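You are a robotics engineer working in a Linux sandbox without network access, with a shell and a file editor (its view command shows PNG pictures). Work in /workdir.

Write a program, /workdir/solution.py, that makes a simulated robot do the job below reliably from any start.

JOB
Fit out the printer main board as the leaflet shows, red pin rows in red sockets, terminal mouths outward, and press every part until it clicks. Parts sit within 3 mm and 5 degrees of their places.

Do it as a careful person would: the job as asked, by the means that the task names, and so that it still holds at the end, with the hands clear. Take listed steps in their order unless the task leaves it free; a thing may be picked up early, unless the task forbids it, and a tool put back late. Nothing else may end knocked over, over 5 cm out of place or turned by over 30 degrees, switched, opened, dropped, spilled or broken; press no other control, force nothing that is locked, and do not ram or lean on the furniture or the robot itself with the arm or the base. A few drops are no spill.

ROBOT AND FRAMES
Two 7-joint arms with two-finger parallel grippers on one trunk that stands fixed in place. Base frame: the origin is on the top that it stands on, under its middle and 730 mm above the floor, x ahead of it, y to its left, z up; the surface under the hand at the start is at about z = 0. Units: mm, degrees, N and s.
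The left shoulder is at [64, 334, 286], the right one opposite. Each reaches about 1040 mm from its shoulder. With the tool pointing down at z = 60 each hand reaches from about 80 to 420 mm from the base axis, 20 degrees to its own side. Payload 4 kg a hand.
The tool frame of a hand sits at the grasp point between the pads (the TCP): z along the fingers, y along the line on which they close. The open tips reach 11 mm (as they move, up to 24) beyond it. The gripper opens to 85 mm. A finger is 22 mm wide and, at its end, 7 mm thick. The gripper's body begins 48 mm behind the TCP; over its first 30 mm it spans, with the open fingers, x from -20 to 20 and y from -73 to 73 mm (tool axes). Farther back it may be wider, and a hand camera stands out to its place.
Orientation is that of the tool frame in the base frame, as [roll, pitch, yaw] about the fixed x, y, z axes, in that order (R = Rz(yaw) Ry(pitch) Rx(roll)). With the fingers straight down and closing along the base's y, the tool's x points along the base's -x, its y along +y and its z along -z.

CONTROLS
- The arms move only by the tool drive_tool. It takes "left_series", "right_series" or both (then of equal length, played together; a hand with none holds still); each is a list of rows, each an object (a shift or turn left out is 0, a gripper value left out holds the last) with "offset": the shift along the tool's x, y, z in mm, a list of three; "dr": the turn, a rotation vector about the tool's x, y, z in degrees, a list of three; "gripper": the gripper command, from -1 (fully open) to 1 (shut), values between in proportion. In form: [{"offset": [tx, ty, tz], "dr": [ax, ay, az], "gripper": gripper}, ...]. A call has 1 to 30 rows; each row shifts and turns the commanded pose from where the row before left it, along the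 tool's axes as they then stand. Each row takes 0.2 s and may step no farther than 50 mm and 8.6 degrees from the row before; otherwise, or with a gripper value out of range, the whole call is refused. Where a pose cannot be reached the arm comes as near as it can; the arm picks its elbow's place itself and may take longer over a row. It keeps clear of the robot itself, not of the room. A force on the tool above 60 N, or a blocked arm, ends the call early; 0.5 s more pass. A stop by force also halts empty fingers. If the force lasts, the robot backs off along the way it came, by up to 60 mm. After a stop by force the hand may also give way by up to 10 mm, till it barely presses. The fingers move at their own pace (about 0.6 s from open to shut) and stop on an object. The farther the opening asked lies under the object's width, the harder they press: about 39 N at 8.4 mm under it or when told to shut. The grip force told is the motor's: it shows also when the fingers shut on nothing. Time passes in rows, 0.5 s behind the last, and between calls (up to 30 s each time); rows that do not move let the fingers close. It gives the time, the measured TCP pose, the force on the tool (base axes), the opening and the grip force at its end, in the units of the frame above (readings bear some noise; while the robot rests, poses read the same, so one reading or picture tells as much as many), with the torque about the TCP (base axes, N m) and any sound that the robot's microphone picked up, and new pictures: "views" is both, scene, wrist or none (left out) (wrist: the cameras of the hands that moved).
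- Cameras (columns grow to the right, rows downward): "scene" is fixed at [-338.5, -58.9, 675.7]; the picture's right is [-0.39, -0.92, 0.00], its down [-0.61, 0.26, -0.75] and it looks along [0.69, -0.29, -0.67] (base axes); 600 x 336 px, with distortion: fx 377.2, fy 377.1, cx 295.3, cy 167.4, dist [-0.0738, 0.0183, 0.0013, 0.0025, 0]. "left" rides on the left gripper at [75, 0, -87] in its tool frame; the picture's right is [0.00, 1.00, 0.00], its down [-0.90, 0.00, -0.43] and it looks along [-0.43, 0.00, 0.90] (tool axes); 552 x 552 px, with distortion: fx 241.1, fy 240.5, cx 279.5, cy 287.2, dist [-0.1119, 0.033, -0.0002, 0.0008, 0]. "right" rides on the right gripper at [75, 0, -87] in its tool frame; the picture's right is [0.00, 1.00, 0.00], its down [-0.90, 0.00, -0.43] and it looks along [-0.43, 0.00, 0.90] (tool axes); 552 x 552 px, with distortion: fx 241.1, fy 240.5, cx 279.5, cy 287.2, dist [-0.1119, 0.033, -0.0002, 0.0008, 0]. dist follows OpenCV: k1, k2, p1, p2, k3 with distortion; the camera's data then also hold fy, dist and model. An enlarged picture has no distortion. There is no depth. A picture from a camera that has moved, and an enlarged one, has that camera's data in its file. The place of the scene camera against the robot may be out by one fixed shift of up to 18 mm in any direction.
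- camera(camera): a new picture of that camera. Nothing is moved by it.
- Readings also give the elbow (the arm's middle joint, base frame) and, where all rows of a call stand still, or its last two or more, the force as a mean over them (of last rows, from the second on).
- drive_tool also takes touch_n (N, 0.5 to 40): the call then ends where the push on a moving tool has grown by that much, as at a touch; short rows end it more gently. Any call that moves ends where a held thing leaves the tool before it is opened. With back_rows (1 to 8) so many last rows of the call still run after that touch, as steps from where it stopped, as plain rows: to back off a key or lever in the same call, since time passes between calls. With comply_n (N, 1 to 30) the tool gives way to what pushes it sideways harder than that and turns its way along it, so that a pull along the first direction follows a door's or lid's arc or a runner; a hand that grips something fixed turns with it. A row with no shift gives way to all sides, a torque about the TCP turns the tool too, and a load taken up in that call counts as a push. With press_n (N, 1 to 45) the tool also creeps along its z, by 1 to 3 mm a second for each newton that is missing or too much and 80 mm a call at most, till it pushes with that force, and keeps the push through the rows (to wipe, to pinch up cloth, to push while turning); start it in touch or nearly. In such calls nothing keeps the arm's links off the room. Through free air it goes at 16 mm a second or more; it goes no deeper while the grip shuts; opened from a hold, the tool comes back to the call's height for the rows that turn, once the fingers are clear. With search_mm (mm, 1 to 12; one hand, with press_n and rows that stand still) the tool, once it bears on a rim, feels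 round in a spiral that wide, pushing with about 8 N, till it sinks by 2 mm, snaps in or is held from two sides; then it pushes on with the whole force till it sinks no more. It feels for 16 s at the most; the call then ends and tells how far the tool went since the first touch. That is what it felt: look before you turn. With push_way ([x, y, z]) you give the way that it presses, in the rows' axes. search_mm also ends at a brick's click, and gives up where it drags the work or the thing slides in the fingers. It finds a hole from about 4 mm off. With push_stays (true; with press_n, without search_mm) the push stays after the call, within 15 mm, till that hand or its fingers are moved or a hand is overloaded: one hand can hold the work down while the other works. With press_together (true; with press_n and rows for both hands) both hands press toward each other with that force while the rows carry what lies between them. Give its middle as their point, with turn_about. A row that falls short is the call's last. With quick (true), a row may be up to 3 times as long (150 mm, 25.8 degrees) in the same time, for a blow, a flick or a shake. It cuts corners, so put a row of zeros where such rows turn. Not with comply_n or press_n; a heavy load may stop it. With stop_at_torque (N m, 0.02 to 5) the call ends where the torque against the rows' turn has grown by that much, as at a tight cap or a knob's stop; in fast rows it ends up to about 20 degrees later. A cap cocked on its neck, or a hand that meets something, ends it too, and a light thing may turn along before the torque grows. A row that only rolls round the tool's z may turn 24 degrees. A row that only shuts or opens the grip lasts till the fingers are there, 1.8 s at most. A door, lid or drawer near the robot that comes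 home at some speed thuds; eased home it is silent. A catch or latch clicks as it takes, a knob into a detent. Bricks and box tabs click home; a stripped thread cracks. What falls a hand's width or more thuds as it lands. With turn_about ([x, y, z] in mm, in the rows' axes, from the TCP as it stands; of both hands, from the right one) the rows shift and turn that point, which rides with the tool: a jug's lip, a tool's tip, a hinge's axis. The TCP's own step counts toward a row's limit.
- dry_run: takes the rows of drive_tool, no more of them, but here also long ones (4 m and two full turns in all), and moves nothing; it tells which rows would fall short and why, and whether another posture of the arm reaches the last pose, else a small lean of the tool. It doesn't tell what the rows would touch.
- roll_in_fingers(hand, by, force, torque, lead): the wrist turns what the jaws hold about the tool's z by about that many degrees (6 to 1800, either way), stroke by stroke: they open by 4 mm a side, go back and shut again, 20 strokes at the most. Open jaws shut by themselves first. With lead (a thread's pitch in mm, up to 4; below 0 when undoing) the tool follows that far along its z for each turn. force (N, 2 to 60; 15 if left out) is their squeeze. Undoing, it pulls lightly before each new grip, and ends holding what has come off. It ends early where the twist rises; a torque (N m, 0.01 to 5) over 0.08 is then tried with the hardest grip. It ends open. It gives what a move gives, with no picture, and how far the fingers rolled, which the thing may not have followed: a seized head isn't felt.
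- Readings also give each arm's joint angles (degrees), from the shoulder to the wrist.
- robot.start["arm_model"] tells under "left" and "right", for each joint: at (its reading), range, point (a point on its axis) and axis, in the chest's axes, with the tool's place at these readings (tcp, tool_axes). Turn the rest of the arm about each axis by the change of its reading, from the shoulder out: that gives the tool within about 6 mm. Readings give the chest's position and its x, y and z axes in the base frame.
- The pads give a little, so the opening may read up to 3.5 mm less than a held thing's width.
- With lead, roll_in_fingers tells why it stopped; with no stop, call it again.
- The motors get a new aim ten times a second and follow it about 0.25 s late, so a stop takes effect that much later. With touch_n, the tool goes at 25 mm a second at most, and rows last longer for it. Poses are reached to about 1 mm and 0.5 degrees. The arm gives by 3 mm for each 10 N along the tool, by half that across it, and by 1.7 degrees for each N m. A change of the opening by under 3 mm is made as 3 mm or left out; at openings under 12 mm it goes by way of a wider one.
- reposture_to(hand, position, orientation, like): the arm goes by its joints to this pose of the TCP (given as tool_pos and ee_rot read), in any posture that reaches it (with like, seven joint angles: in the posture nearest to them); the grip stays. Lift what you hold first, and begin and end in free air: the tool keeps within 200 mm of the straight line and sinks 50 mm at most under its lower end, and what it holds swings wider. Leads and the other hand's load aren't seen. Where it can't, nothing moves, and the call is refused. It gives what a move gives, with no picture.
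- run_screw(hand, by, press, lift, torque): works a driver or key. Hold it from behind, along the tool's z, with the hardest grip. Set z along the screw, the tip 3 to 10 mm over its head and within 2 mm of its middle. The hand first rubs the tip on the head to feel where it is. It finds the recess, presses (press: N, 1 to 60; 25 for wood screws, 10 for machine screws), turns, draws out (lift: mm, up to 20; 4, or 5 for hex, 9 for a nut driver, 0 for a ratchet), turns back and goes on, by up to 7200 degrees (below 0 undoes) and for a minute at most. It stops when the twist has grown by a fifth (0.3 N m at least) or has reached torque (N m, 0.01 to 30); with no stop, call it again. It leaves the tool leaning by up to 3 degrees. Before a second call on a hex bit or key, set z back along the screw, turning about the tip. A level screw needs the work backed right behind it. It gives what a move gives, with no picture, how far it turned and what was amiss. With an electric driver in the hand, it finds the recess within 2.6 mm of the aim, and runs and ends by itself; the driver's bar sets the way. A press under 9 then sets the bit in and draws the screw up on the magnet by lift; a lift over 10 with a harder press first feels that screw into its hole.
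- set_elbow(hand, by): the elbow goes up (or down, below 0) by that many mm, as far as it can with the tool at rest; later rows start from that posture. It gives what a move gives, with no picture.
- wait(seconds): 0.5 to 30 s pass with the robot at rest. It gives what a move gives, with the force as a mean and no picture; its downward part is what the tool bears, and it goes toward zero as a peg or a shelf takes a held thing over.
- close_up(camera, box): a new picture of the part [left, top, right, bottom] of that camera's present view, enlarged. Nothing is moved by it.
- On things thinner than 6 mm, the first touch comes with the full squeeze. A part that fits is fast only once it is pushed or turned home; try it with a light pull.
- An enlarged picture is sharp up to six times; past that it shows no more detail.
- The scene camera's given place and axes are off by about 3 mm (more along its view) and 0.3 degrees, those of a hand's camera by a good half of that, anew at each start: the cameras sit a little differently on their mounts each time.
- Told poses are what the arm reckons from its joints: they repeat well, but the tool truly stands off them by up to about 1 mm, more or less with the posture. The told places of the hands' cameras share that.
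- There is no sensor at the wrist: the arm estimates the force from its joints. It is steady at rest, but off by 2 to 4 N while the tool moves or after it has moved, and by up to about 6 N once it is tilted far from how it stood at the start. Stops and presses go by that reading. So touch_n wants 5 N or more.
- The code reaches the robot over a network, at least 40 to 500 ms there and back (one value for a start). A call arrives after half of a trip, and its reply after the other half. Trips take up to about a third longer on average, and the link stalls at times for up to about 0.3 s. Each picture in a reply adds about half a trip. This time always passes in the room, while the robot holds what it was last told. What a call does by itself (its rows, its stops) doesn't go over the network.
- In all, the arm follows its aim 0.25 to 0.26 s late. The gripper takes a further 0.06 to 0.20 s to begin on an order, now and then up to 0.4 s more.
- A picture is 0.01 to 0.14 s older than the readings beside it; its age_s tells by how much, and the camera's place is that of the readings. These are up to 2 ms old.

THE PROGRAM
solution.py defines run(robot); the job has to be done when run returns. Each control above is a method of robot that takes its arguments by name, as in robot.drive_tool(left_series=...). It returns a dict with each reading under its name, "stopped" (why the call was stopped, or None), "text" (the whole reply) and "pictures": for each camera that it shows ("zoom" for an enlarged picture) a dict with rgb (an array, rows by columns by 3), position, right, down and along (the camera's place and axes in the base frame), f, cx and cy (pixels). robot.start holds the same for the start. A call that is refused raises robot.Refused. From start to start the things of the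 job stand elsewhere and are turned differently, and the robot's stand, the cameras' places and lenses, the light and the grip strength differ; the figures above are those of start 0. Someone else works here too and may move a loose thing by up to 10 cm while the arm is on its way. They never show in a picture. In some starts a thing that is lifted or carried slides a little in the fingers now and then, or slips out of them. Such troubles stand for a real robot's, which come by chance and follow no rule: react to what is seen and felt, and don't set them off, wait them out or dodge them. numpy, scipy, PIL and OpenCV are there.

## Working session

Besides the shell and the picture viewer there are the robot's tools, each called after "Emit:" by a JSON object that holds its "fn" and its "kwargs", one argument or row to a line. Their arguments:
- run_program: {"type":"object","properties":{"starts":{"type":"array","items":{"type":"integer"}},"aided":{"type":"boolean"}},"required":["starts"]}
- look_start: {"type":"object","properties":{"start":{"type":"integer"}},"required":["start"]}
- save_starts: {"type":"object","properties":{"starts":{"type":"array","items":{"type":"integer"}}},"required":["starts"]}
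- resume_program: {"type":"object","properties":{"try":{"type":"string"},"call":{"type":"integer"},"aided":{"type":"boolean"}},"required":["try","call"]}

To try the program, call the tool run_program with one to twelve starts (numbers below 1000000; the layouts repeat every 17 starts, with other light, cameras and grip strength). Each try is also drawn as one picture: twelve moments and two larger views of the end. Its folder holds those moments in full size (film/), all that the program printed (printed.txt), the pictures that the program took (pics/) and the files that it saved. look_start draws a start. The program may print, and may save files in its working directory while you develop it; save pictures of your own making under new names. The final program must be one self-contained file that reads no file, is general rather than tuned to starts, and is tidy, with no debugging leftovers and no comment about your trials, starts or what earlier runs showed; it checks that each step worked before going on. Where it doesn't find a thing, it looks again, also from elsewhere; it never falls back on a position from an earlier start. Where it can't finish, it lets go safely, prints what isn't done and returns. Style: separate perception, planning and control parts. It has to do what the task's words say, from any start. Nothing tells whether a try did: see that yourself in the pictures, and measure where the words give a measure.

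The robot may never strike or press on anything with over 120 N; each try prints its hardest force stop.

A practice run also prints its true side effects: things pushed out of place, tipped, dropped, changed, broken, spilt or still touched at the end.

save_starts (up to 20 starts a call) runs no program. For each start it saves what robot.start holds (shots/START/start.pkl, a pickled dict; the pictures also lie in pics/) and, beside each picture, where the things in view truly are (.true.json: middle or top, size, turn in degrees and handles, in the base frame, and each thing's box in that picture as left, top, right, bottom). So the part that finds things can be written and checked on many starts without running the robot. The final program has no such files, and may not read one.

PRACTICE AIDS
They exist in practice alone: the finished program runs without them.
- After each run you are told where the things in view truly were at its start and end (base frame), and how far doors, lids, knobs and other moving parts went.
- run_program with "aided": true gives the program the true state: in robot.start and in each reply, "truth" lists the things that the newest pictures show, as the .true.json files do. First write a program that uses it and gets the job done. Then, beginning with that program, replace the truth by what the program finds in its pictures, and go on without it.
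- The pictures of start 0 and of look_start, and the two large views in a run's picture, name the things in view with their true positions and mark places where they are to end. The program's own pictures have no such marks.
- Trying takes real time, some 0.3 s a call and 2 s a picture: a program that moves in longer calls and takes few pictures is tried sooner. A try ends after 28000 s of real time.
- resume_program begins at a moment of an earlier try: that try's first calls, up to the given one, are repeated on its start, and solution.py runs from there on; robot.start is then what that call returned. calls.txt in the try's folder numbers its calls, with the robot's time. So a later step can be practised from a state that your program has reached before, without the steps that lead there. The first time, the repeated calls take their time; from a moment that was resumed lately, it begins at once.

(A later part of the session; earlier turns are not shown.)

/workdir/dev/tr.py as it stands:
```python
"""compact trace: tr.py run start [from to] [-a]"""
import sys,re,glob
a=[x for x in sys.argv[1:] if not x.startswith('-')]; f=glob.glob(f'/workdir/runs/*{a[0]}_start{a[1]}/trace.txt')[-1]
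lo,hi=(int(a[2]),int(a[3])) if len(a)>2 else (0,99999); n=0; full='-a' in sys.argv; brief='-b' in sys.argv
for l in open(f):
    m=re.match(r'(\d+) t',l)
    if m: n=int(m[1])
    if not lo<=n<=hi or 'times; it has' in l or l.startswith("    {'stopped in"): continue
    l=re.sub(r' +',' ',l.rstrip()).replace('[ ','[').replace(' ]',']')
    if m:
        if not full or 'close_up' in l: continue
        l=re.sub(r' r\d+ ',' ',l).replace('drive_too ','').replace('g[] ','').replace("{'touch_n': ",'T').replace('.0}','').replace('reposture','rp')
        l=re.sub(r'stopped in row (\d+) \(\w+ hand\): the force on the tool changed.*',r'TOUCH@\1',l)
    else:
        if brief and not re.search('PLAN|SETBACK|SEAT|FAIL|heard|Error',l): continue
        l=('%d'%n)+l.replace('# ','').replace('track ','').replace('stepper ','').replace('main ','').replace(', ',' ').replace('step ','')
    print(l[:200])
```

View /workdir/dev/o.png

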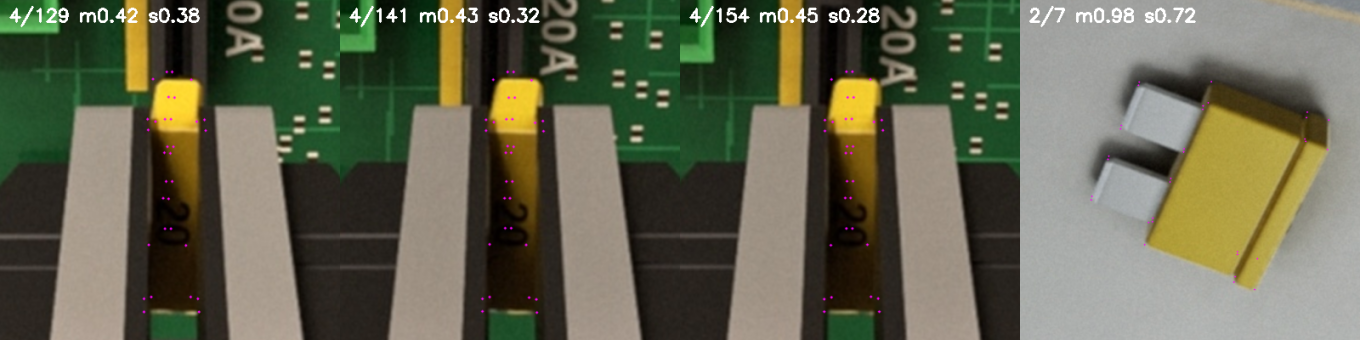

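```bash
cd /workdir/dev && for s in 0 6 14 16 2; do echo == $s; awk '/PLAN yellow/{p=1} /SEAT yellow/{p=0} p' ../runs/021_start$s/trace.txt | grep "PLAN\|track yel\|heard" | cut -c1-150 | sed 's/drive_too//; s/stopped.*//' | grep -A3 "board c"; done; grep -h "PLAN.* fuse .*\(board\|stand\) c" ../runs/020_start*/trace.txt | cut -c1-90 | sed 's/.*fuse t/t/' | tr '\n' ';'
```

```text
== 0
  # PLAN yellow fuse yellow fuse t87 r w19 s23 64>-23 board c12.7 [560.   1.  14.] 1s
  # track yellow fuse m 1.00 s 0.86  step [-0.14, 0.23, -2.37] [-0.0, -0.5, 0.5] err [-0.54  1.37  0.27] tilt 87/87 pre [ 0.5  -0.78  0.18] tilt 87/87
  # track yellow fuse m 0.68 s 0.70  step [0.03, -0.42, 0.12] [0.2, 0.7, -0.3] err [ 0.14  0.27 -1.16] tilt 1/1 pre [ 0.37  0.71 -1.28] tilt 0/1
    {'heard': 'snap'}
== 6
  # PLAN yellow fuse yellow fuse t87 r w19 s23 64>-23 board c12.7 [581. -21.  14.] 1s
  # track yellow fuse m 0.99 s 0.84  step [-0.14, -0.47, 0.33] [-2.8, 0.1, 0.1] err [-1.3  -1.05  0.25] tilt 84/87 pre [-1.29 -0.71  0.24] tilt 87/87
  # track yellow fuse m 0.81 s 0.78  step [-0.11, 0.25, -0.15] [1.8, -0.5, -0.3] err [-1.26 -0.22  1.07] tilt 2/3 pre [-1.08 -0.33  1.23] tilt 0/3
    {'heard': 'snap'}
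== 14
  # PLAN yellow fuse yellow fuse t87 l w19 s38 49>-37 board c15.4 [370. -44.  14.] 1s
  # track yellow fuse m 0.97 s 0.79  step [0.34, -0.05, -0.01] [-0.8, 0.7, -0.1] err [ 0.52 -0.74  0.25] tilt 86/87 pre [ 0.94 -0.94  0.17] tilt 87/87
  # track yellow fuse m 0.82 s 0.77  step [0.44, -0.44, 0.16] [-1.1, -0.4, -0.1] err [ 0.71 -1.09  0.3 ] tilt 1/1 pre [ 0.62 -0.64  0.14] tilt 0/1
    {'heard': 'snap'}
== 16
  # PLAN yellow fuse yellow fuse t85 r w19 s45 -40>52 board c18.3 [402.  60.  14.] 1s
  # track yellow fuse m 0.98 s 0.65  step [0.37, 0.03, 0.47] [0.9, 0.1, 0.1] err [0.72 0.09 0.12] tilt 86/87 pre [0.11 0.2  0.19] tilt 85/87
  # track yellow fuse m 0.96 s 0.44  step [-0.66, 0.6, 0.16] [2.0, 1.8, -0.3] err [ 0.92 -1.69  0.62] tilt 6/7 pre [ 0.88 -1.22  0.5 ] tilt 7/7
    {'heard': 'snap'}
== 2
  # PLAN yellow fuse yellow fuse t87 r w19 s38 50>-37 board c18.5 [ 440. -150.    2.] 2s
  # track yellow fuse m 0.99 s 0.82  step [0.99, -0.02, -0.03] [-0.1, -0.5, -0.3] err [-0.14 -0.92  0.15] tilt 87/87 pre [-0.84 -1.5   0.14] tilt 87/8
  # track yellow fuse m 0.78 s 0.80  step [0.3, 0.16, -0.25] [-0.2, -0.6, -0.9] err [-0.27 -0.79  0.35] tilt 1/1 pre [-0.57 -0.78  0.61] tilt 0/1
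    {'heard': 'snap'}
t87 l w19 s38 49>-37 board c13.4 [386. -96.  14.] 2s;t87 r w19 s38 -50>38 stand c23.0 [219.  80.  14.] 4s;t1 l w5 s8 8>8 board c3.7 [534.  71.  24.] 1s;t19 l w5 s8 -26>-7 board c4.0 [389.  -9.  37.] 0s;t6 l w5 s0 6>0 board c3.0 [386. -10.  34.] 0s;t85 r w19 s23 62>-23 board c10.5 [581.  19.  14.] 0s;t87 r w19 s23 65>-23 stand c18.9 [560.  -0.  14.] 0s;t88 l w19 s38 50>-31 board c13.7 [380. -36.  14.] 0s;t87 r w19 s30 57>-30 stand c20.7 [379.  44.  14.] 1s;t1 r w5 s8 -8>-10 board c3.9 [535.  72.  23.] 1s;t87 r w19 s23 64>-23 stand c18.8 [581.   2.  14.] 1s;t1 r w5 s15 -15>-17 board c5.3 [535.  72.  21.] 2s;t87 r w19 s30 57>-30 stand c19.9 [422.  23.  14.] 0s;t87 r w19 s30 57>-30 stand c24.3 [536.  56.  14.] 1s;t87 l w19 s30 57>-30 board c11.8 [221.  79.  14.] 0s;t88 r w19 s23 65>-23 stand c19.5 [462. -79.  14.] 0s;t1 l w5 s8 9>7 board c3.7 [536.  71.  21.] 1s;t87 r w19 s30 57>-30 board c11.9 [ 522. -141.    2.] 2s;t87 r w19 s30 57>-30 board c11.7 [578.  20.  14.] 0s;t87 r w19 s23 64>-23 stand c18.7 [579.  20.  14.] 0s;t0 l w5 s8 -7>-8 board c3.8 [534.  68.  23.] 0s;
```

```bash
cd /workdir/dev && for s in 15 6 7; do echo == $s; grep -B7 -A3 -m1 "did not get" ../runs/021_start$s/trace.txt | grep -v "times; it" | cut -c1-250; done; grep -c REFUSED ../runs/021_start*/trace.txt | tr '\n' ' '; python3 tr.py 021 7 0 200 -b | grep -A8 "did not get" | cut -c1-150
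```

```text
== 15
  # track green terminal m 1.00 s 0.80  step [0.55, 0.07, 0.52] [-0.1, -0.2, -0.4] err [ 0.39  0.07 -0.52] tilt 90/90 pre [ 0.01 -0.55 -0.62] tilt 90/90
103 t244.4 r733 drive_too r 1 rows [-0.46  0.7  -0.15] g[] {'touch_n': 9.0} -> p[ 346.1 -198.4   80.6] F[-1.6 -0.2 -0.9] gap 30.1 
104 t247.2 r738 drive_too r 10 rows [-5.12  0.26 39.67] g[] {'touch_n': 9.0} -> p[ 345.9 -198.6   40.1] F[ 0.3 -1.7  0. ] gap 30.1 
105 t248.5 r742 drive_too r 1 rows [0 0 0] g[1.0]  -> p[ 345.7 -198.7   40.1] F[ 0.3 -1.6  0. ] gap 24.5 
106 t250.3 r747 drive_too r 5 rows [  5.11  -0.26 -39.56] g[]  -> p[ 346.2 -199.    80.7] F[-0.9 -0.8 -0.5] gap 24.5 
107 t252.1 r752 reposture r   -> p[ 378.6 -318.4   78.7] F[-1.2  0.6  1.1] gap 0.0 stopped (right hand): the held thing left the tool; the commanded pose is now the measured one
    {'stopped (right hand)': 'the held thing left the tool; the commanded pose is now the measured one'}
  # SETBACK the right arm did not get to where it should
108 t253.1 r756 drive_too r 1 rows [0 0 0] g[1.0]  -> p[ 378.7 -316.1   78.8] F[-0.8 -1.   0.8] gap 0.0 
109 t254.1 r759 drive_too r 1 rows [0 0 0] g[1.0]  -> p[ 378.7 -316.    78.8] F[-0.8 -1.   0.8] gap 0.0 
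110 t255.2 r761 drive_too r 1 rows [0 0 0] g[0.84]  -> p[ 378.7 -316.1   78.8] F[-0.8 -1.1  0.8] gap 8.0 
== 6
  # track yellow fuse m 0.94 s 0.71  step [-0.84, 0.0, -0.0] [0.3, 0.4, -0.2] err [-0.5  -0.07  0.22] tilt 86/87 pre [-0.16 -0.76  0.17] tilt 87/87
12 t33.4 r82 drive_too r 1 rows [-0.28  0.69  0.23] g[] {'touch_n': 9.0} -> p[ 352.5 -166.9   75.7] F[-0.7 -0.8 -0.1] gap 24.7 
13 t37.0 r92 drive_too r 13 rows [-3.33  0.11 49.89] g[] {'touch_n': 9.0} -> p[ 352.6 -166.7   25.5] F[ 0.1 -0.3  0.3] gap 24.7 
14 t38.3 r97 drive_too r 1 rows [0 0 0] g[1.0]  -> p[ 352.7 -166.7   25.8] F[ 0.2 -0.2  0.6] gap 19.4 
15 t40.6 r104 drive_too r 7 rows [  3.32  -0.11 -49.79] g[]  -> p[ 352.4 -166.2   76. ] F[ 1.2  0.3 -1. ] gap 19.4 
16 t42.4 r110 reposture r   -> p[ 365.9 -191.    75.5] F[ 0.7 -0.6  0.4] gap 0.0 stopped (right hand): the held thing left the tool; the commanded pose is now the measured one
    {'stopped (right hand)': 'the held thing left the tool; the commanded pose is now the measured one'}
  # SETBACK the right arm did not get to where it should
17 t43.7 r115 drive_too r 1 rows [0 0 0] g[1.0]  -> p[ 365.8 -190.1   75.5] F[ 1.8 -1.6  0. ] gap 0.0 
18 t44.9 r119 drive_too r 1 rows [0 0 0] g[1.0]  -> p[ 365.8 -190.1   75.5] F[ 1.9 -1.7  0. ] gap 0.0 
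19 t46.2 r124 drive_too r 1 rows [0 0 0] g[0.84]  -> p[ 365.8 -190.1   75.5] F[ 1.9 -1.6  0. ] gap 8.0 
== 7
  # track orange terminal m 0.98 s 0.66  step [0.15, -0.19, 0.32] [-1.1, 0.0, 0.3] err [ 0.4   0.1  -0.61] tilt 89/90 pre [ 0.12  0.31 -0.62] tilt 90/90
53 t137.9 r383 drive_too r 1 rows [ 0.37  0.07 -0.28] g[] {'touch_n': 9.0} -> p[ 216.8 -431.9   73.1] F[1.  2.5 2.3] gap 20.0 
54 t141.1 r389 drive_too r 13 rows [-42.83  -0.28  25.8 ] g[] {'touch_n': 9.0} -> p[ 217.2 -431.8   22.9] F[2.2 1.  1.2] gap 20.0 
55 t142.4 r393 drive_too r 1 rows [0 0 0] g[1.0]  -> p[ 217.2 -431.8   23.1] F[2.5 1.3 1.7] gap 13.9 
56 t144.4 r398 drive_too r 7 rows [ 42.47   0.28 -25.58] g[]  -> p[ 216.7 -431.8   72.9] F[1.9 0.5 1. ] gap 13.9 
57 t145.9 r401 reposture r   -> p[ 193.9 -450.2  116.1] F[0.9 0.8 1.3] gap 0.0 stopped (right hand): the held thing left the tool; the commanded pose is now the measured one
    {'stopped (right hand)': 'the held thing left the tool; the commanded pose is now the measured one'}
  # SETBACK the right arm did not get to where it should
58 t146.8 r404 drive_too r 1 rows [0 0 0] g[1.0]  -> p[ 194.2 -450.   115.6] F[1.1 0.9 1.2] gap 0.0 
59 t147.6 r405 drive_too r 1 rows [0 0 0] g[1.0]  -> p[ 194.1 -450.   115.6] F[1.2 0.9 1.3] gap 0.0 
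60 t149.2 r408 drive_too r 1 rows [0 0 0] g[0.84]  -> p[ 194.2 -450.   115.6] F[1.2 0.8 1.2] gap 8.1 
../runs/021_start0/trace.txt:3 ../runs/021_start1/trace.txt:2 ../runs/021_start11/trace.txt:1 ../runs/021_start13/trace.txt:3 ../runs/021_start14/trace.txt:1 ../runs/021_start15/trace.txt:3 ../runs/021_start16/trace.txt:6 ../runs/021_start2/trace.txt:2 ../runs/021_start4/trace.txt:3 ../runs/021_start6/trace.txt:3 ../runs/021_start7/trace.txt:2 ../runs/021_start9/trace.txt:4 57 SETBACK the right arm did not get to where it should
60 SETBACK the right arm did not get to where it should
67 PLAN orange terminal orange terminal t90 r w13 s45 -45>45 [156 34] c11.7 [504. -122. 7.] 2s
84 PLAN orange terminal orange terminal t0 l w13 s0 -0>0 board c2.6 [158. 35. 23.] 1s
105 {'heard': 'snap'}
109 SEAT orange terminal True
109 PLAN fan bridge fan bridge t0 l w48 s0 0>0 board c2.6 [182. -55. 25.] 1s
128 {'heard': 'snap'}
132 SEAT fan bridge True
132 PLAN fan fan t0 l w40 s0 0>-1 ridge c2.5 [422. -77. 19.] 1s
```

```bash
cd /workdir && wc -l src/*.py && cat src/55_plan.py
```

```text
    95 src/00_head.py
    88 src/05_boxes.py
    79 src/07_shape.py
    67 src/10_robot.py
   134 src/12_parts.py
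    99 src/20_view.py
   306 src/25_fit.py
   259 src/27_find.py
   122 src/30_world.py
    70 src/40_kin.py
   189 src/45_motion.py
    50 src/47_sight.py
   184 src/50_grips.py
   345 src/55_plan.py
   178 src/60_arm.py
    74 src/65_crew.py
   158 src/70_scout.py
   262 src/80_handler.py
    80 src/90_job.py
  2839 total


# ======================================================================
# Planning: transfers
# ======================================================================

ONE_MORE = 4.0          # the cost of any transfer besides the one into the seat
LAST_RESORT = 30.0      # that of a drag or a rough grip, or of moving a neighbour out of the way


class Stop:
    """A tool pose at which a part is taken or left; it is reached from a posture that lies by a height along a way from it."""

    def __init__(self, tool, way, height, posture, strain):
        self.tool, self.way, self.height, self.posture, self.cost = tool, way, height, posture, strain_cost(strain)


class Transfer:
    """One arm takes a part in one grip and leaves it at a goal pose: on a level, or in a carrier's seat."""

    def __init__(self, arm, part, grip, pick, put, goal, cost, seat=None, carrier=None):
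        self.arm, self.part, self.grip, self.pick, self.put, self.goal = arm, part, grip, pick, put, goal
        self.seat, self.carrier = seat, carrier
        self.cost = cost + pick.cost + put.cost + joint_travel(pick.posture, put.posture) / 2
        self.way = None         # the postures that carry the part from above the pick to above the put


class Drag(Transfer):
    """The tips of the shut fingers bear on a part and draw it along the level that it lies on."""


def strain_cost(strain):
    return 0.4 * strain


def cheapest(options):
    """Best-first search. An option is a cost with a transfer, or a least cost with a generator of finer options."""
    heap, order = [], itertools.count()
    while not isinstance(options, Transfer):
        for cost, option in options:
            if np.isfinite(cost):
                heapq.heappush(heap, (cost, next(order), option))
        if not heap:
            return None
        options = heapq.heappop(heap)[2]
    return options


class Planner:
    """Finds the next transfer toward filling a seat, in the world as it is known just now."""

    def __init__(self, crew, seat, failures=()):
        self.crew, self.world, self.seat, self.failures = crew, crew.world, seat, failures
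        self.arms = list(crew.arms.values())
        self.free_spots, self.lying_poses = functools.cache(self.free_spots), functools.cache(self.lying_poses)

    def next_transfer(self):
        parts = self.world.loose(self.seat.kind)
        neighbours = [thing for thing in self.world.loose() if thing.kind is not BRIDGE
                      and any(0 < np.linalg.norm(thing.middle - part.middle) < 45 + thing.kind.shape.radius for part in parts)]
        drag_cost = LAST_RESORT + 4 + ONE_MORE * sum(isinstance(failure, Drag) for failure in self.failures)
        return cheapest([(0, self.into_seat(part)) for part in parts]
                        + [(2 * ONE_MORE, self.onto_level(part)) for part in parts]
                        + [(LAST_RESORT, self.into_the_open(part, LAST_RESORT)) for part in parts]
                        + [(drag_cost, self.dragged(part, drag_cost)) for part in parts]
                        + [(LAST_RESORT + 16, self.into_the_open(thing, LAST_RESORT + 16)) for thing in neighbours])

    def obstacles(self, *without):
        return sum((arm.reach.base for arm in self.arms), self.world.obstacles(*without))

    def stop(self, arm, T, boxes, part, ways, near=None):
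        """How an arm, with boxes that ride with its tool, comes to the pose T along one of some ways; None if it can't."""
        obstacles, all_round = self.crew.obstacles(arm, part), self.crew.obstacles(arm) + self.world.unexplored
        postures = arm.reach.postures(T, obstacles, near)[0][:4]
        for way in ways if len(postures) else ():
            heights = np.arange(20, 141, 10)
            raised = boxes.at([moved(T, height * way) for height in heights])
            passes, stays = (raised.clearances(others + arm.reach.base, 15).reshape(len(heights), -1).min(axis=1) > room
                             for others, room in ((obstacles, 1.5), (all_round, TRAVEL_MARGIN + 2)))
            for height in heights[np.logical_and.accumulate(passes) & stays][:1]:
                for q, strain in zip(postures, arm.reach.strain(postures)):
                    for share in (0.5, 1):
                        q = None if q is None else arm.reach.follow(q, moved(T, share * height * way))
                    if q is not None and arm.reach.slack(q[None], all_round)[0] > 0:
                        return Stop(T, way, height, q, strain)
        return None

    def pick_stop(self, arm, part, grip):
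        T = part.pose @ grip.tool
        in_stand = self.world.stand_of(part)
        return self.stop(arm, T, grip.hand(True), part, [part.pose[:3, 2]] if in_stand else ways_out(T))

    def put_stop(self, arm, kind, grip, goal, part=None, way=None, near=None):
        T = goal @ grip.tool
        return self.stop(arm, T, grip.hand(False) + kind.solid.at(grip.hold), part, ways_out(T) if way is None else [way], near)

    def carried(self, transfer):
        """A transfer with its way through the air, if there is one; the higher that is, the more it costs."""
        arm, part, grip = transfer.arm, transfer.part, transfer.grip
        transfer.way = arm.reach.path(transfer.pick.posture, transfer.put.posture, self.crew.obstacles(arm, part) + self.world.unexplored,
                                      hand_boxes(grip.width) + part.kind.solid.at(grip.hold), LOW_WAYS)
        if transfer.way:
            yield transfer.cost + max(arm.reach.kin.forward(np.array(transfer.way))[2][:, 2, 3].max() - 150, 0) / 100, transfer

    def families(self, part, grips, which, extra):
        """Some grips on a part by families: the least cost in each, its most promising grips and their costs so far."""
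        up = part.pose[2, :3]
        room = grips.heights(which, up) + part.pose[2, 3]
        room[:, :2] -= self.world.level_under(part.solid.corners()).min()
        costs = grips.costs[which] + extra + lean_cost(-grips.tools[which, :3, 2] @ up)
        for failure in self.failures:
            if failure.part.kind is part.kind:
                costs += ONE_MORE * (np.sum(grips.holds[which, :3, :3] * failure.grip.hold[:3, :3], axis=(1, 2)) > 2.95)
        over_bench = costs + crowding_cost(np.minimum(room, 6))
        room[:, 2:] -= WORK_BOARD_SIZE[2]
        over_board = costs + crowding_cost(np.minimum(room, 6))
        few = np.union1d(grips.best_of_families(which, over_bench, 30), grips.best_of_families(which, over_board, 40))
        for family in np.unique(grips.families[which[few]]):
            some = few[grips.families[which[few]] == family]
            yield over_bench[some].min(), which[some], costs[some]

    def sockets(self):
        """The ways into the seat, and for a fuse into a stand: seat, carrier, goal pose, grips and their costs."""
        seats = [(self.seat, 0)] + [(seat, 2 * ONE_MORE) for kind, seat in IN_STAND.items() if kind is self.seat.kind]
        for seat, extra in seats:
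            for carrier, (index, pose) in itertools.product(self.world.all(seat.carrier), enumerate(seat.poses)):
                which, costs = seat_grips(seat, index)
                yield seat, carrier, carrier.pose @ pose, which, costs + extra

    def seat_crowding(self, which, carrier, goal, part=None):
        grips, way = grips_of(self.seat.kind), goal[:3, 2]
        return (grips.crowding(which, goal, self.obstacles(part, carrier), False, way)
                + grips.crowding(which, goal, carrier.solid, False, way) / 4)

    def into_seat(self, part):
        grips = grips_of(part.kind)

        def by_family(which, costs, seat, carrier, goal):
            costs = costs + grips.crowding(which, part.pose, self.obstacles(part), True)
            costs += self.seat_crowding(which, carrier, goal, part)
            for arm in self.arms:
                yield costs.min(), by_arm(arm, grips[which[costs.argmin()]], costs.min(), seat, carrier, goal)

        def by_arm(arm, grip, cost, seat, carrier, goal):
            pick = self.pick_stop(arm, part, grip)
            put = pick and self.put_stop(arm, part.kind, grip, goal, part, goal[:3, 2], pick.posture)
            if put:
                transfer = Transfer(arm, part, grip, pick, put, goal, cost, seat, carrier)
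                yield transfer.cost, self.carried(transfer)

        for seat, carrier, goal, allowed, extra in self.sockets():
            for least, which, costs in self.families(part, grips, allowed, extra):
                yield least + 1.5, by_family(which, costs, seat, carrier, goal)

    def last_steps(self, taking):
        """The best grips into a socket, given each grip's cost of taking the part: cost, grip and arms."""
        grips, options, steps = grips_of(self.seat.kind), [], []
        for _, carrier, goal, which, costs in self.sockets():
            costs = costs + grips.costs[which] + taking[which]
            few = grips.best_of_families(which, costs, 12)
            which, costs = which[few], costs[few] + self.seat_crowding(which[few], carrier, goal)
            options += [(costs[i], grips[which[i]], goal) for i in grips.best_of_families(which, costs, 1)]
        for cost, grip, goal in sorted(options, key=lambda option: option[0]):
            if steps and cost > min(step[0] for step in steps) + 1.5:
                break
            puts = [(arm, self.put_stop(arm, self.seat.kind, grip, goal, way=goal[:3, 2])) for arm in self.arms]
            steps += [(cost + put.cost, grip, [arm]) for arm, put in puts if put]
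        return steps

    def next_steps(self):
        """For each side that the part may lie on, the best grips to go on with: cost of all that follows, grip, arms."""
        grips = grips_of(self.seat.kind)
        steps = last = [self.last_steps(taking) for taking, _, _ in grips.on_sides]
        for _ in range(2):
            onward = [putting + min((step[0] for step in some), default=np.inf)
                      for (_, putting, _), some in zip(grips.on_sides, steps)]
            steps = []
            for (taking, _, _), own in zip(grips.on_sides, last):
                costs = ONE_MORE + 3 + grips.costs + taking + np.min(onward, axis=0)
                some = own + [(costs[i], grips[i], self.arms) for i in grips.best_of_families(grips.every, costs, 1)[:4]]
                some.sort(key=lambda step: step[0])
                steps.append([step for step in some[:6] if step[0] < some[0][0] + 2])
        return steps

    def free_spots(self, part):
        """Places on the work board with room to set a part down, and their costs."""
        board, (length, width, height) = self.world.the(WORK_BOARD), WORK_BOARD_SIZE
        spots = apply(board.pose, [(x, y, height) for x in np.arange(-length / 2 + 30, length / 2 - 29, 20)
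                                   for y in np.arange(-width / 2 + 30, width / 2 - 29, 20)])
        room = (self.world.solids(part, board) + board.solid[1:]).distances(spots).min(axis=1) - min(part.kind.shape.radius, 30)
        costs = 30 / np.clip(room, 1, 45) + np.linalg.norm(spots - part.middle, axis=1) / 400
        kept = []
        for i in np.argsort(costs):
            if room[i] > 10 and all(np.linalg.norm(spots[i] - spots[k]) > 35 for k in kept):
                kept.append(i)
        return spots[kept], costs[kept]

    def awkwardness(self, arms, part, grip, poses, picking):
        """A rough cost of a grip on a part at each of many poses: how near things are, and how the arm is strained."""
        tools, boxes = poses @ grip.tool, grip.hand(picking)
        room = boxes.at(tools).clearances(self.obstacles(part), 12).reshape(len(tools), len(boxes))
        costs = crowding_cost(np.minimum(room + np.repeat([2, 0], [2, len(boxes) - 2]), 12))
        free = np.isfinite(costs)
        costs[free] += strain_cost(np.min([arm.reach.least_strains(tools[free]) for arm in arms], axis=0))
        return costs

    def spread_out(self, part, R):
        """Poses of a part at the free spots, turned by R and then every way about the vertical, and their costs."""
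        (spots, costs), spins = self.free_spots(part), UPRIGHT[::5]
        poses = np.array([lying(part.kind, spin @ R, spot) for spot in spots for spin in spins]).reshape(-1, 4, 4)
        return poses, np.repeat(costs, len(spins))

    def lying_poses(self, part, side):
        """The best poses of a part on one of its sides to go on from: cost, pose and the step that follows."""
        (poses, costs), steps = self.spread_out(part, aligning(part.kind.rests[side], Z)), self.next_steps[side]
        onward = np.array([costs + cost - 0.5 + self.awkwardness(arms, part, grip, poses, True) for cost, grip, arms in steps])
        costs, which = onward.min(axis=0), onward.argmin(axis=0)
        return [(costs[i], poses[i], steps[which[i]]) for i in np.argsort(costs)[:200] if np.isfinite(costs[i])]

    def onto_level(self, part):
        """Ways to set a part down on a side and at a place from which its seat is nearer."""
        grips = grips_of(part.kind)

        def by_family(side, which, costs, onward):
            costs = costs + grips.crowding(which, part.pose, self.obstacles(part), True)
            best = which[costs.argmin()]
            for arm in self.arms:
                yield costs.min() + onward, by_arm(arm, side, grips[best], grips.on_sides[side][2][best], costs.min())

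        def by_arm(arm, side, grip, up, cost):
            pick = self.pick_stop(arm, part, grip)
            places = self.lying_poses(part, side) if pick else ()
            if places:
                tipped, height = aligning(up, part.kind.rests[side]), WORK_BOARD_SIZE[2]
                goals = np.array([lying(part.kind, T[:3, :3] @ tipped, (*apply(T, part.kind.shape.middle)[:2], height))
                                  for _, T, _ in places])
                costs = cost - 0.5 + self.awkwardness([arm], part, grip, goals, False) + [place[0] for place in places]
                for i in np.argsort(costs)[:12]:
                    yield costs[i] + pick.cost + 0.3, by_goal(arm, grip, pick, goals[i], costs[i], *places[i][1:])

        def by_goal(arm, grip, pick, goal, cost, landed, step):
            put = self.put_stop(arm, part.kind, grip, goal, part, near=pick.posture)
            with self.world.supposing(part, landed):
                leads_on = put and any(self.pick_stop(next_arm, part, step[1]) for next_arm in step[2])
            if leads_on:
                transfer = Transfer(arm, part, grip, pick, put, goal, cost - put.cost)
                yield transfer.cost, self.carried(transfer)

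        for side, ((_, putting, _), steps) in enumerate(zip(grips.on_sides, self.next_steps)):
            for least, which, costs in self.families(part, grips, grips.every, putting + ONE_MORE) if steps else ():
                yield least + steps[0][0] + 1.5, by_family(side, which, costs, steps[0][0] + 1.5)

    def into_the_open(self, part, extra):
        """Ways to take a part in any grip and leave it, no matter how it falls, at a free spot somewhere else."""
        grips = rough_grips(part)

        def by_family(which, costs):
            costs = costs + grips.crowding(which, part.pose, self.obstacles(part), True, -part.pose[:3, :3] @ grips.holds[which[0], 2, :3])
            for arm in self.arms:
                yield costs.min() + 2, by_arm(arm, grips[which[costs.argmin()]], costs.min())

        def by_arm(arm, grip, cost):
            pick = self.pick_stop(arm, part, grip)
            if pick:
                goals, costs = self.spread_out(part, part.pose[:3, :3])
                lowest = (grip.hand(False).at(grip.tool).corners() @ part.pose[2, :3]).min() + goals[:, 2, 3]
                goals[:, 2, 3] += np.maximum(WORK_BOARD_SIZE[2] + 2 - lowest, 0)
                costs = cost + costs + self.awkwardness([arm], part, grip, goals, False)
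                costs[np.linalg.norm(goals[:, :3, 3] - part.pose[:3, 3], axis=1) < 70] = np.inf
                for i in np.argsort(costs)[:12]:
                    yield costs[i] + pick.cost, by_goal(arm, grip, pick, goals[i], costs[i])

        def by_goal(arm, grip, pick, goal, cost):
            put = self.put_stop(arm, part.kind, grip, goal, part, near=pick.posture)
            if put:
                transfer = Transfer(arm, part, grip, pick, put, goal, cost - put.cost)
                yield transfer.cost, self.carried(transfer)

        for least, which, costs in self.families(part, grips, grips.every, extra) if grips else ():
            yield least + 2, by_family(which, costs)

    def dragged(self, part, extra):
        """Ways to draw a part along and turn it under the finger tips, in one stroke or more, to where the pads can take it."""
        grips, hand, obstacles = grips_of(part.kind), hand_boxes(0), self.obstacles(part)
        top = shift(*part.kind.body.at(part.pose).corners()[:, :2].mean(axis=0), part.solid.corners()[:, 2].max())
        moves = list(itertools.product((3, 12, 25, 45, 70), range(0, 360, 20), range(-80, 81, 20)))
        tracks = np.array([[top @ frame(turn(Z, share * spin), share * length * turn(Z, heading) @ X) @ inverse(top)
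                            for share in np.linspace(0, 1, 7)] for length, heading, spin in moves])
        room = part.solid.at(shift(z=2) @ tracks).clearances(obstacles, 3).reshape(*tracks.shape[:2], -1).min(axis=2)
        stays_level = self.world.level_under((tracks[:, -1] @ top)[:, :3, 3]) == self.world.level_under(top[:3, 3])
        free = stays_level & (room.min(axis=1) > np.minimum(room[:, 0], 1) - 1.5)
        tracks, costs = tracks[free], extra + np.abs(moves)[free] @ (1 / 50, 0, 1 / 60)
        taking = grips.costs + grips.on_sides[np.argmax(np.array(part.kind.rests) @ part.pose[2, :3])][0]
        costs += np.min([taking[i] + self.awkwardness(self.arms, part, grips[i], tracks[:, -1] @ part.pose, True)
                         for i in grips.best_of_families(grips.every, taking, 1)[:24]], axis=0)

        def by_track(track, least):
            for yaw, lean in itertools.product(range(0, 360, 15), (0, 18, -18, 32, -32)):
                tool = top @ on_finger_tips(yaw, lean)
                room = hand.at(track @ tool).clearances(obstacles, 6).reshape(len(track), -1) + 1.5
                cost = least + crowding_cost(room).max() / 2 + abs(lean) / 15
                for arm in self.arms:
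                    yield cost, by_arm(arm, tool, track[-1], cost)

        def by_arm(arm, tool, move, cost):
            pick = self.stop(arm, tool, hand, part, [Z])
            put = pick and self.stop(arm, move @ tool, hand, part, [Z], pick.posture)
            if put and arm.reach.follow(pick.posture, moved(put.tool, pick.height * Z)) is not None:
                drag = Drag(arm, part, Grip(inverse(tool) @ part.pose, 0, 0, False), pick, put, move @ part.pose, cost)
                yield drag.cost, drag

        for i, strokes in itertools.product(np.argsort(costs)[:12], (1, 2, 3)):
            cost = costs[i] + ONE_MORE * (strokes - 1)
            yield cost, by_track(tracks[i, :1 + 6 // strokes], cost)

    def press_stop(self, part, point):
        """An arm and a stop for pressing a point of a part home with the tips of the shut fingers; None if there is none."""
        options, hand = [], hand_boxes(0)
        for yaw, lean, arm in itertools.product(range(0, 360, 90), (0, 15, -15), self.arms):
            T = part.pose @ shift(*point) @ on_finger_tips(yaw, lean)
            cost = crowding_cost(hand.at(T).clearances(self.obstacles(part), 6)[None])[0] + abs(lean) / 5
            stop = np.isfinite(cost) and self.stop(arm, T, hand, part, [part.pose[:3, 2]])
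            if stop:
                options.append((cost + stop.cost + joint_travel(stop.posture, arm.posture), arm, stop))
        return min(options, key=lambda option: option[0])[1:] if options else None


def on_finger_tips(yaw, lean):
    """The tool pose in which the tips of the shut fingers bear on the origin from above: flat, or with an edge if they lean."""
    return frame(pointing_down(yaw, lean)) @ shift(PAD_HALF_WIDTH * np.sign(lean), 0, -tip_reach(0))


def ways_out(T):
    """The ways in which a hand at the pose T can leave a part that lies between its pads: upward, or backward."""
    upward = unit(Z - T[2, 1] * T[:3, 1])
    return upward, unit(upward - T[:3, 2]), -T[:3, 2]


def lying(kind, R, spot):
    """The pose of a part, turned by R, whose middle is above a spot and whose lowest corner is level with it."""
    middle, lowest = R @ kind.shape.middle, (kind.solid.corners() @ R[2]).min()
    return frame(R, np.subtract(spot, (middle[0], middle[1], lowest)))
```

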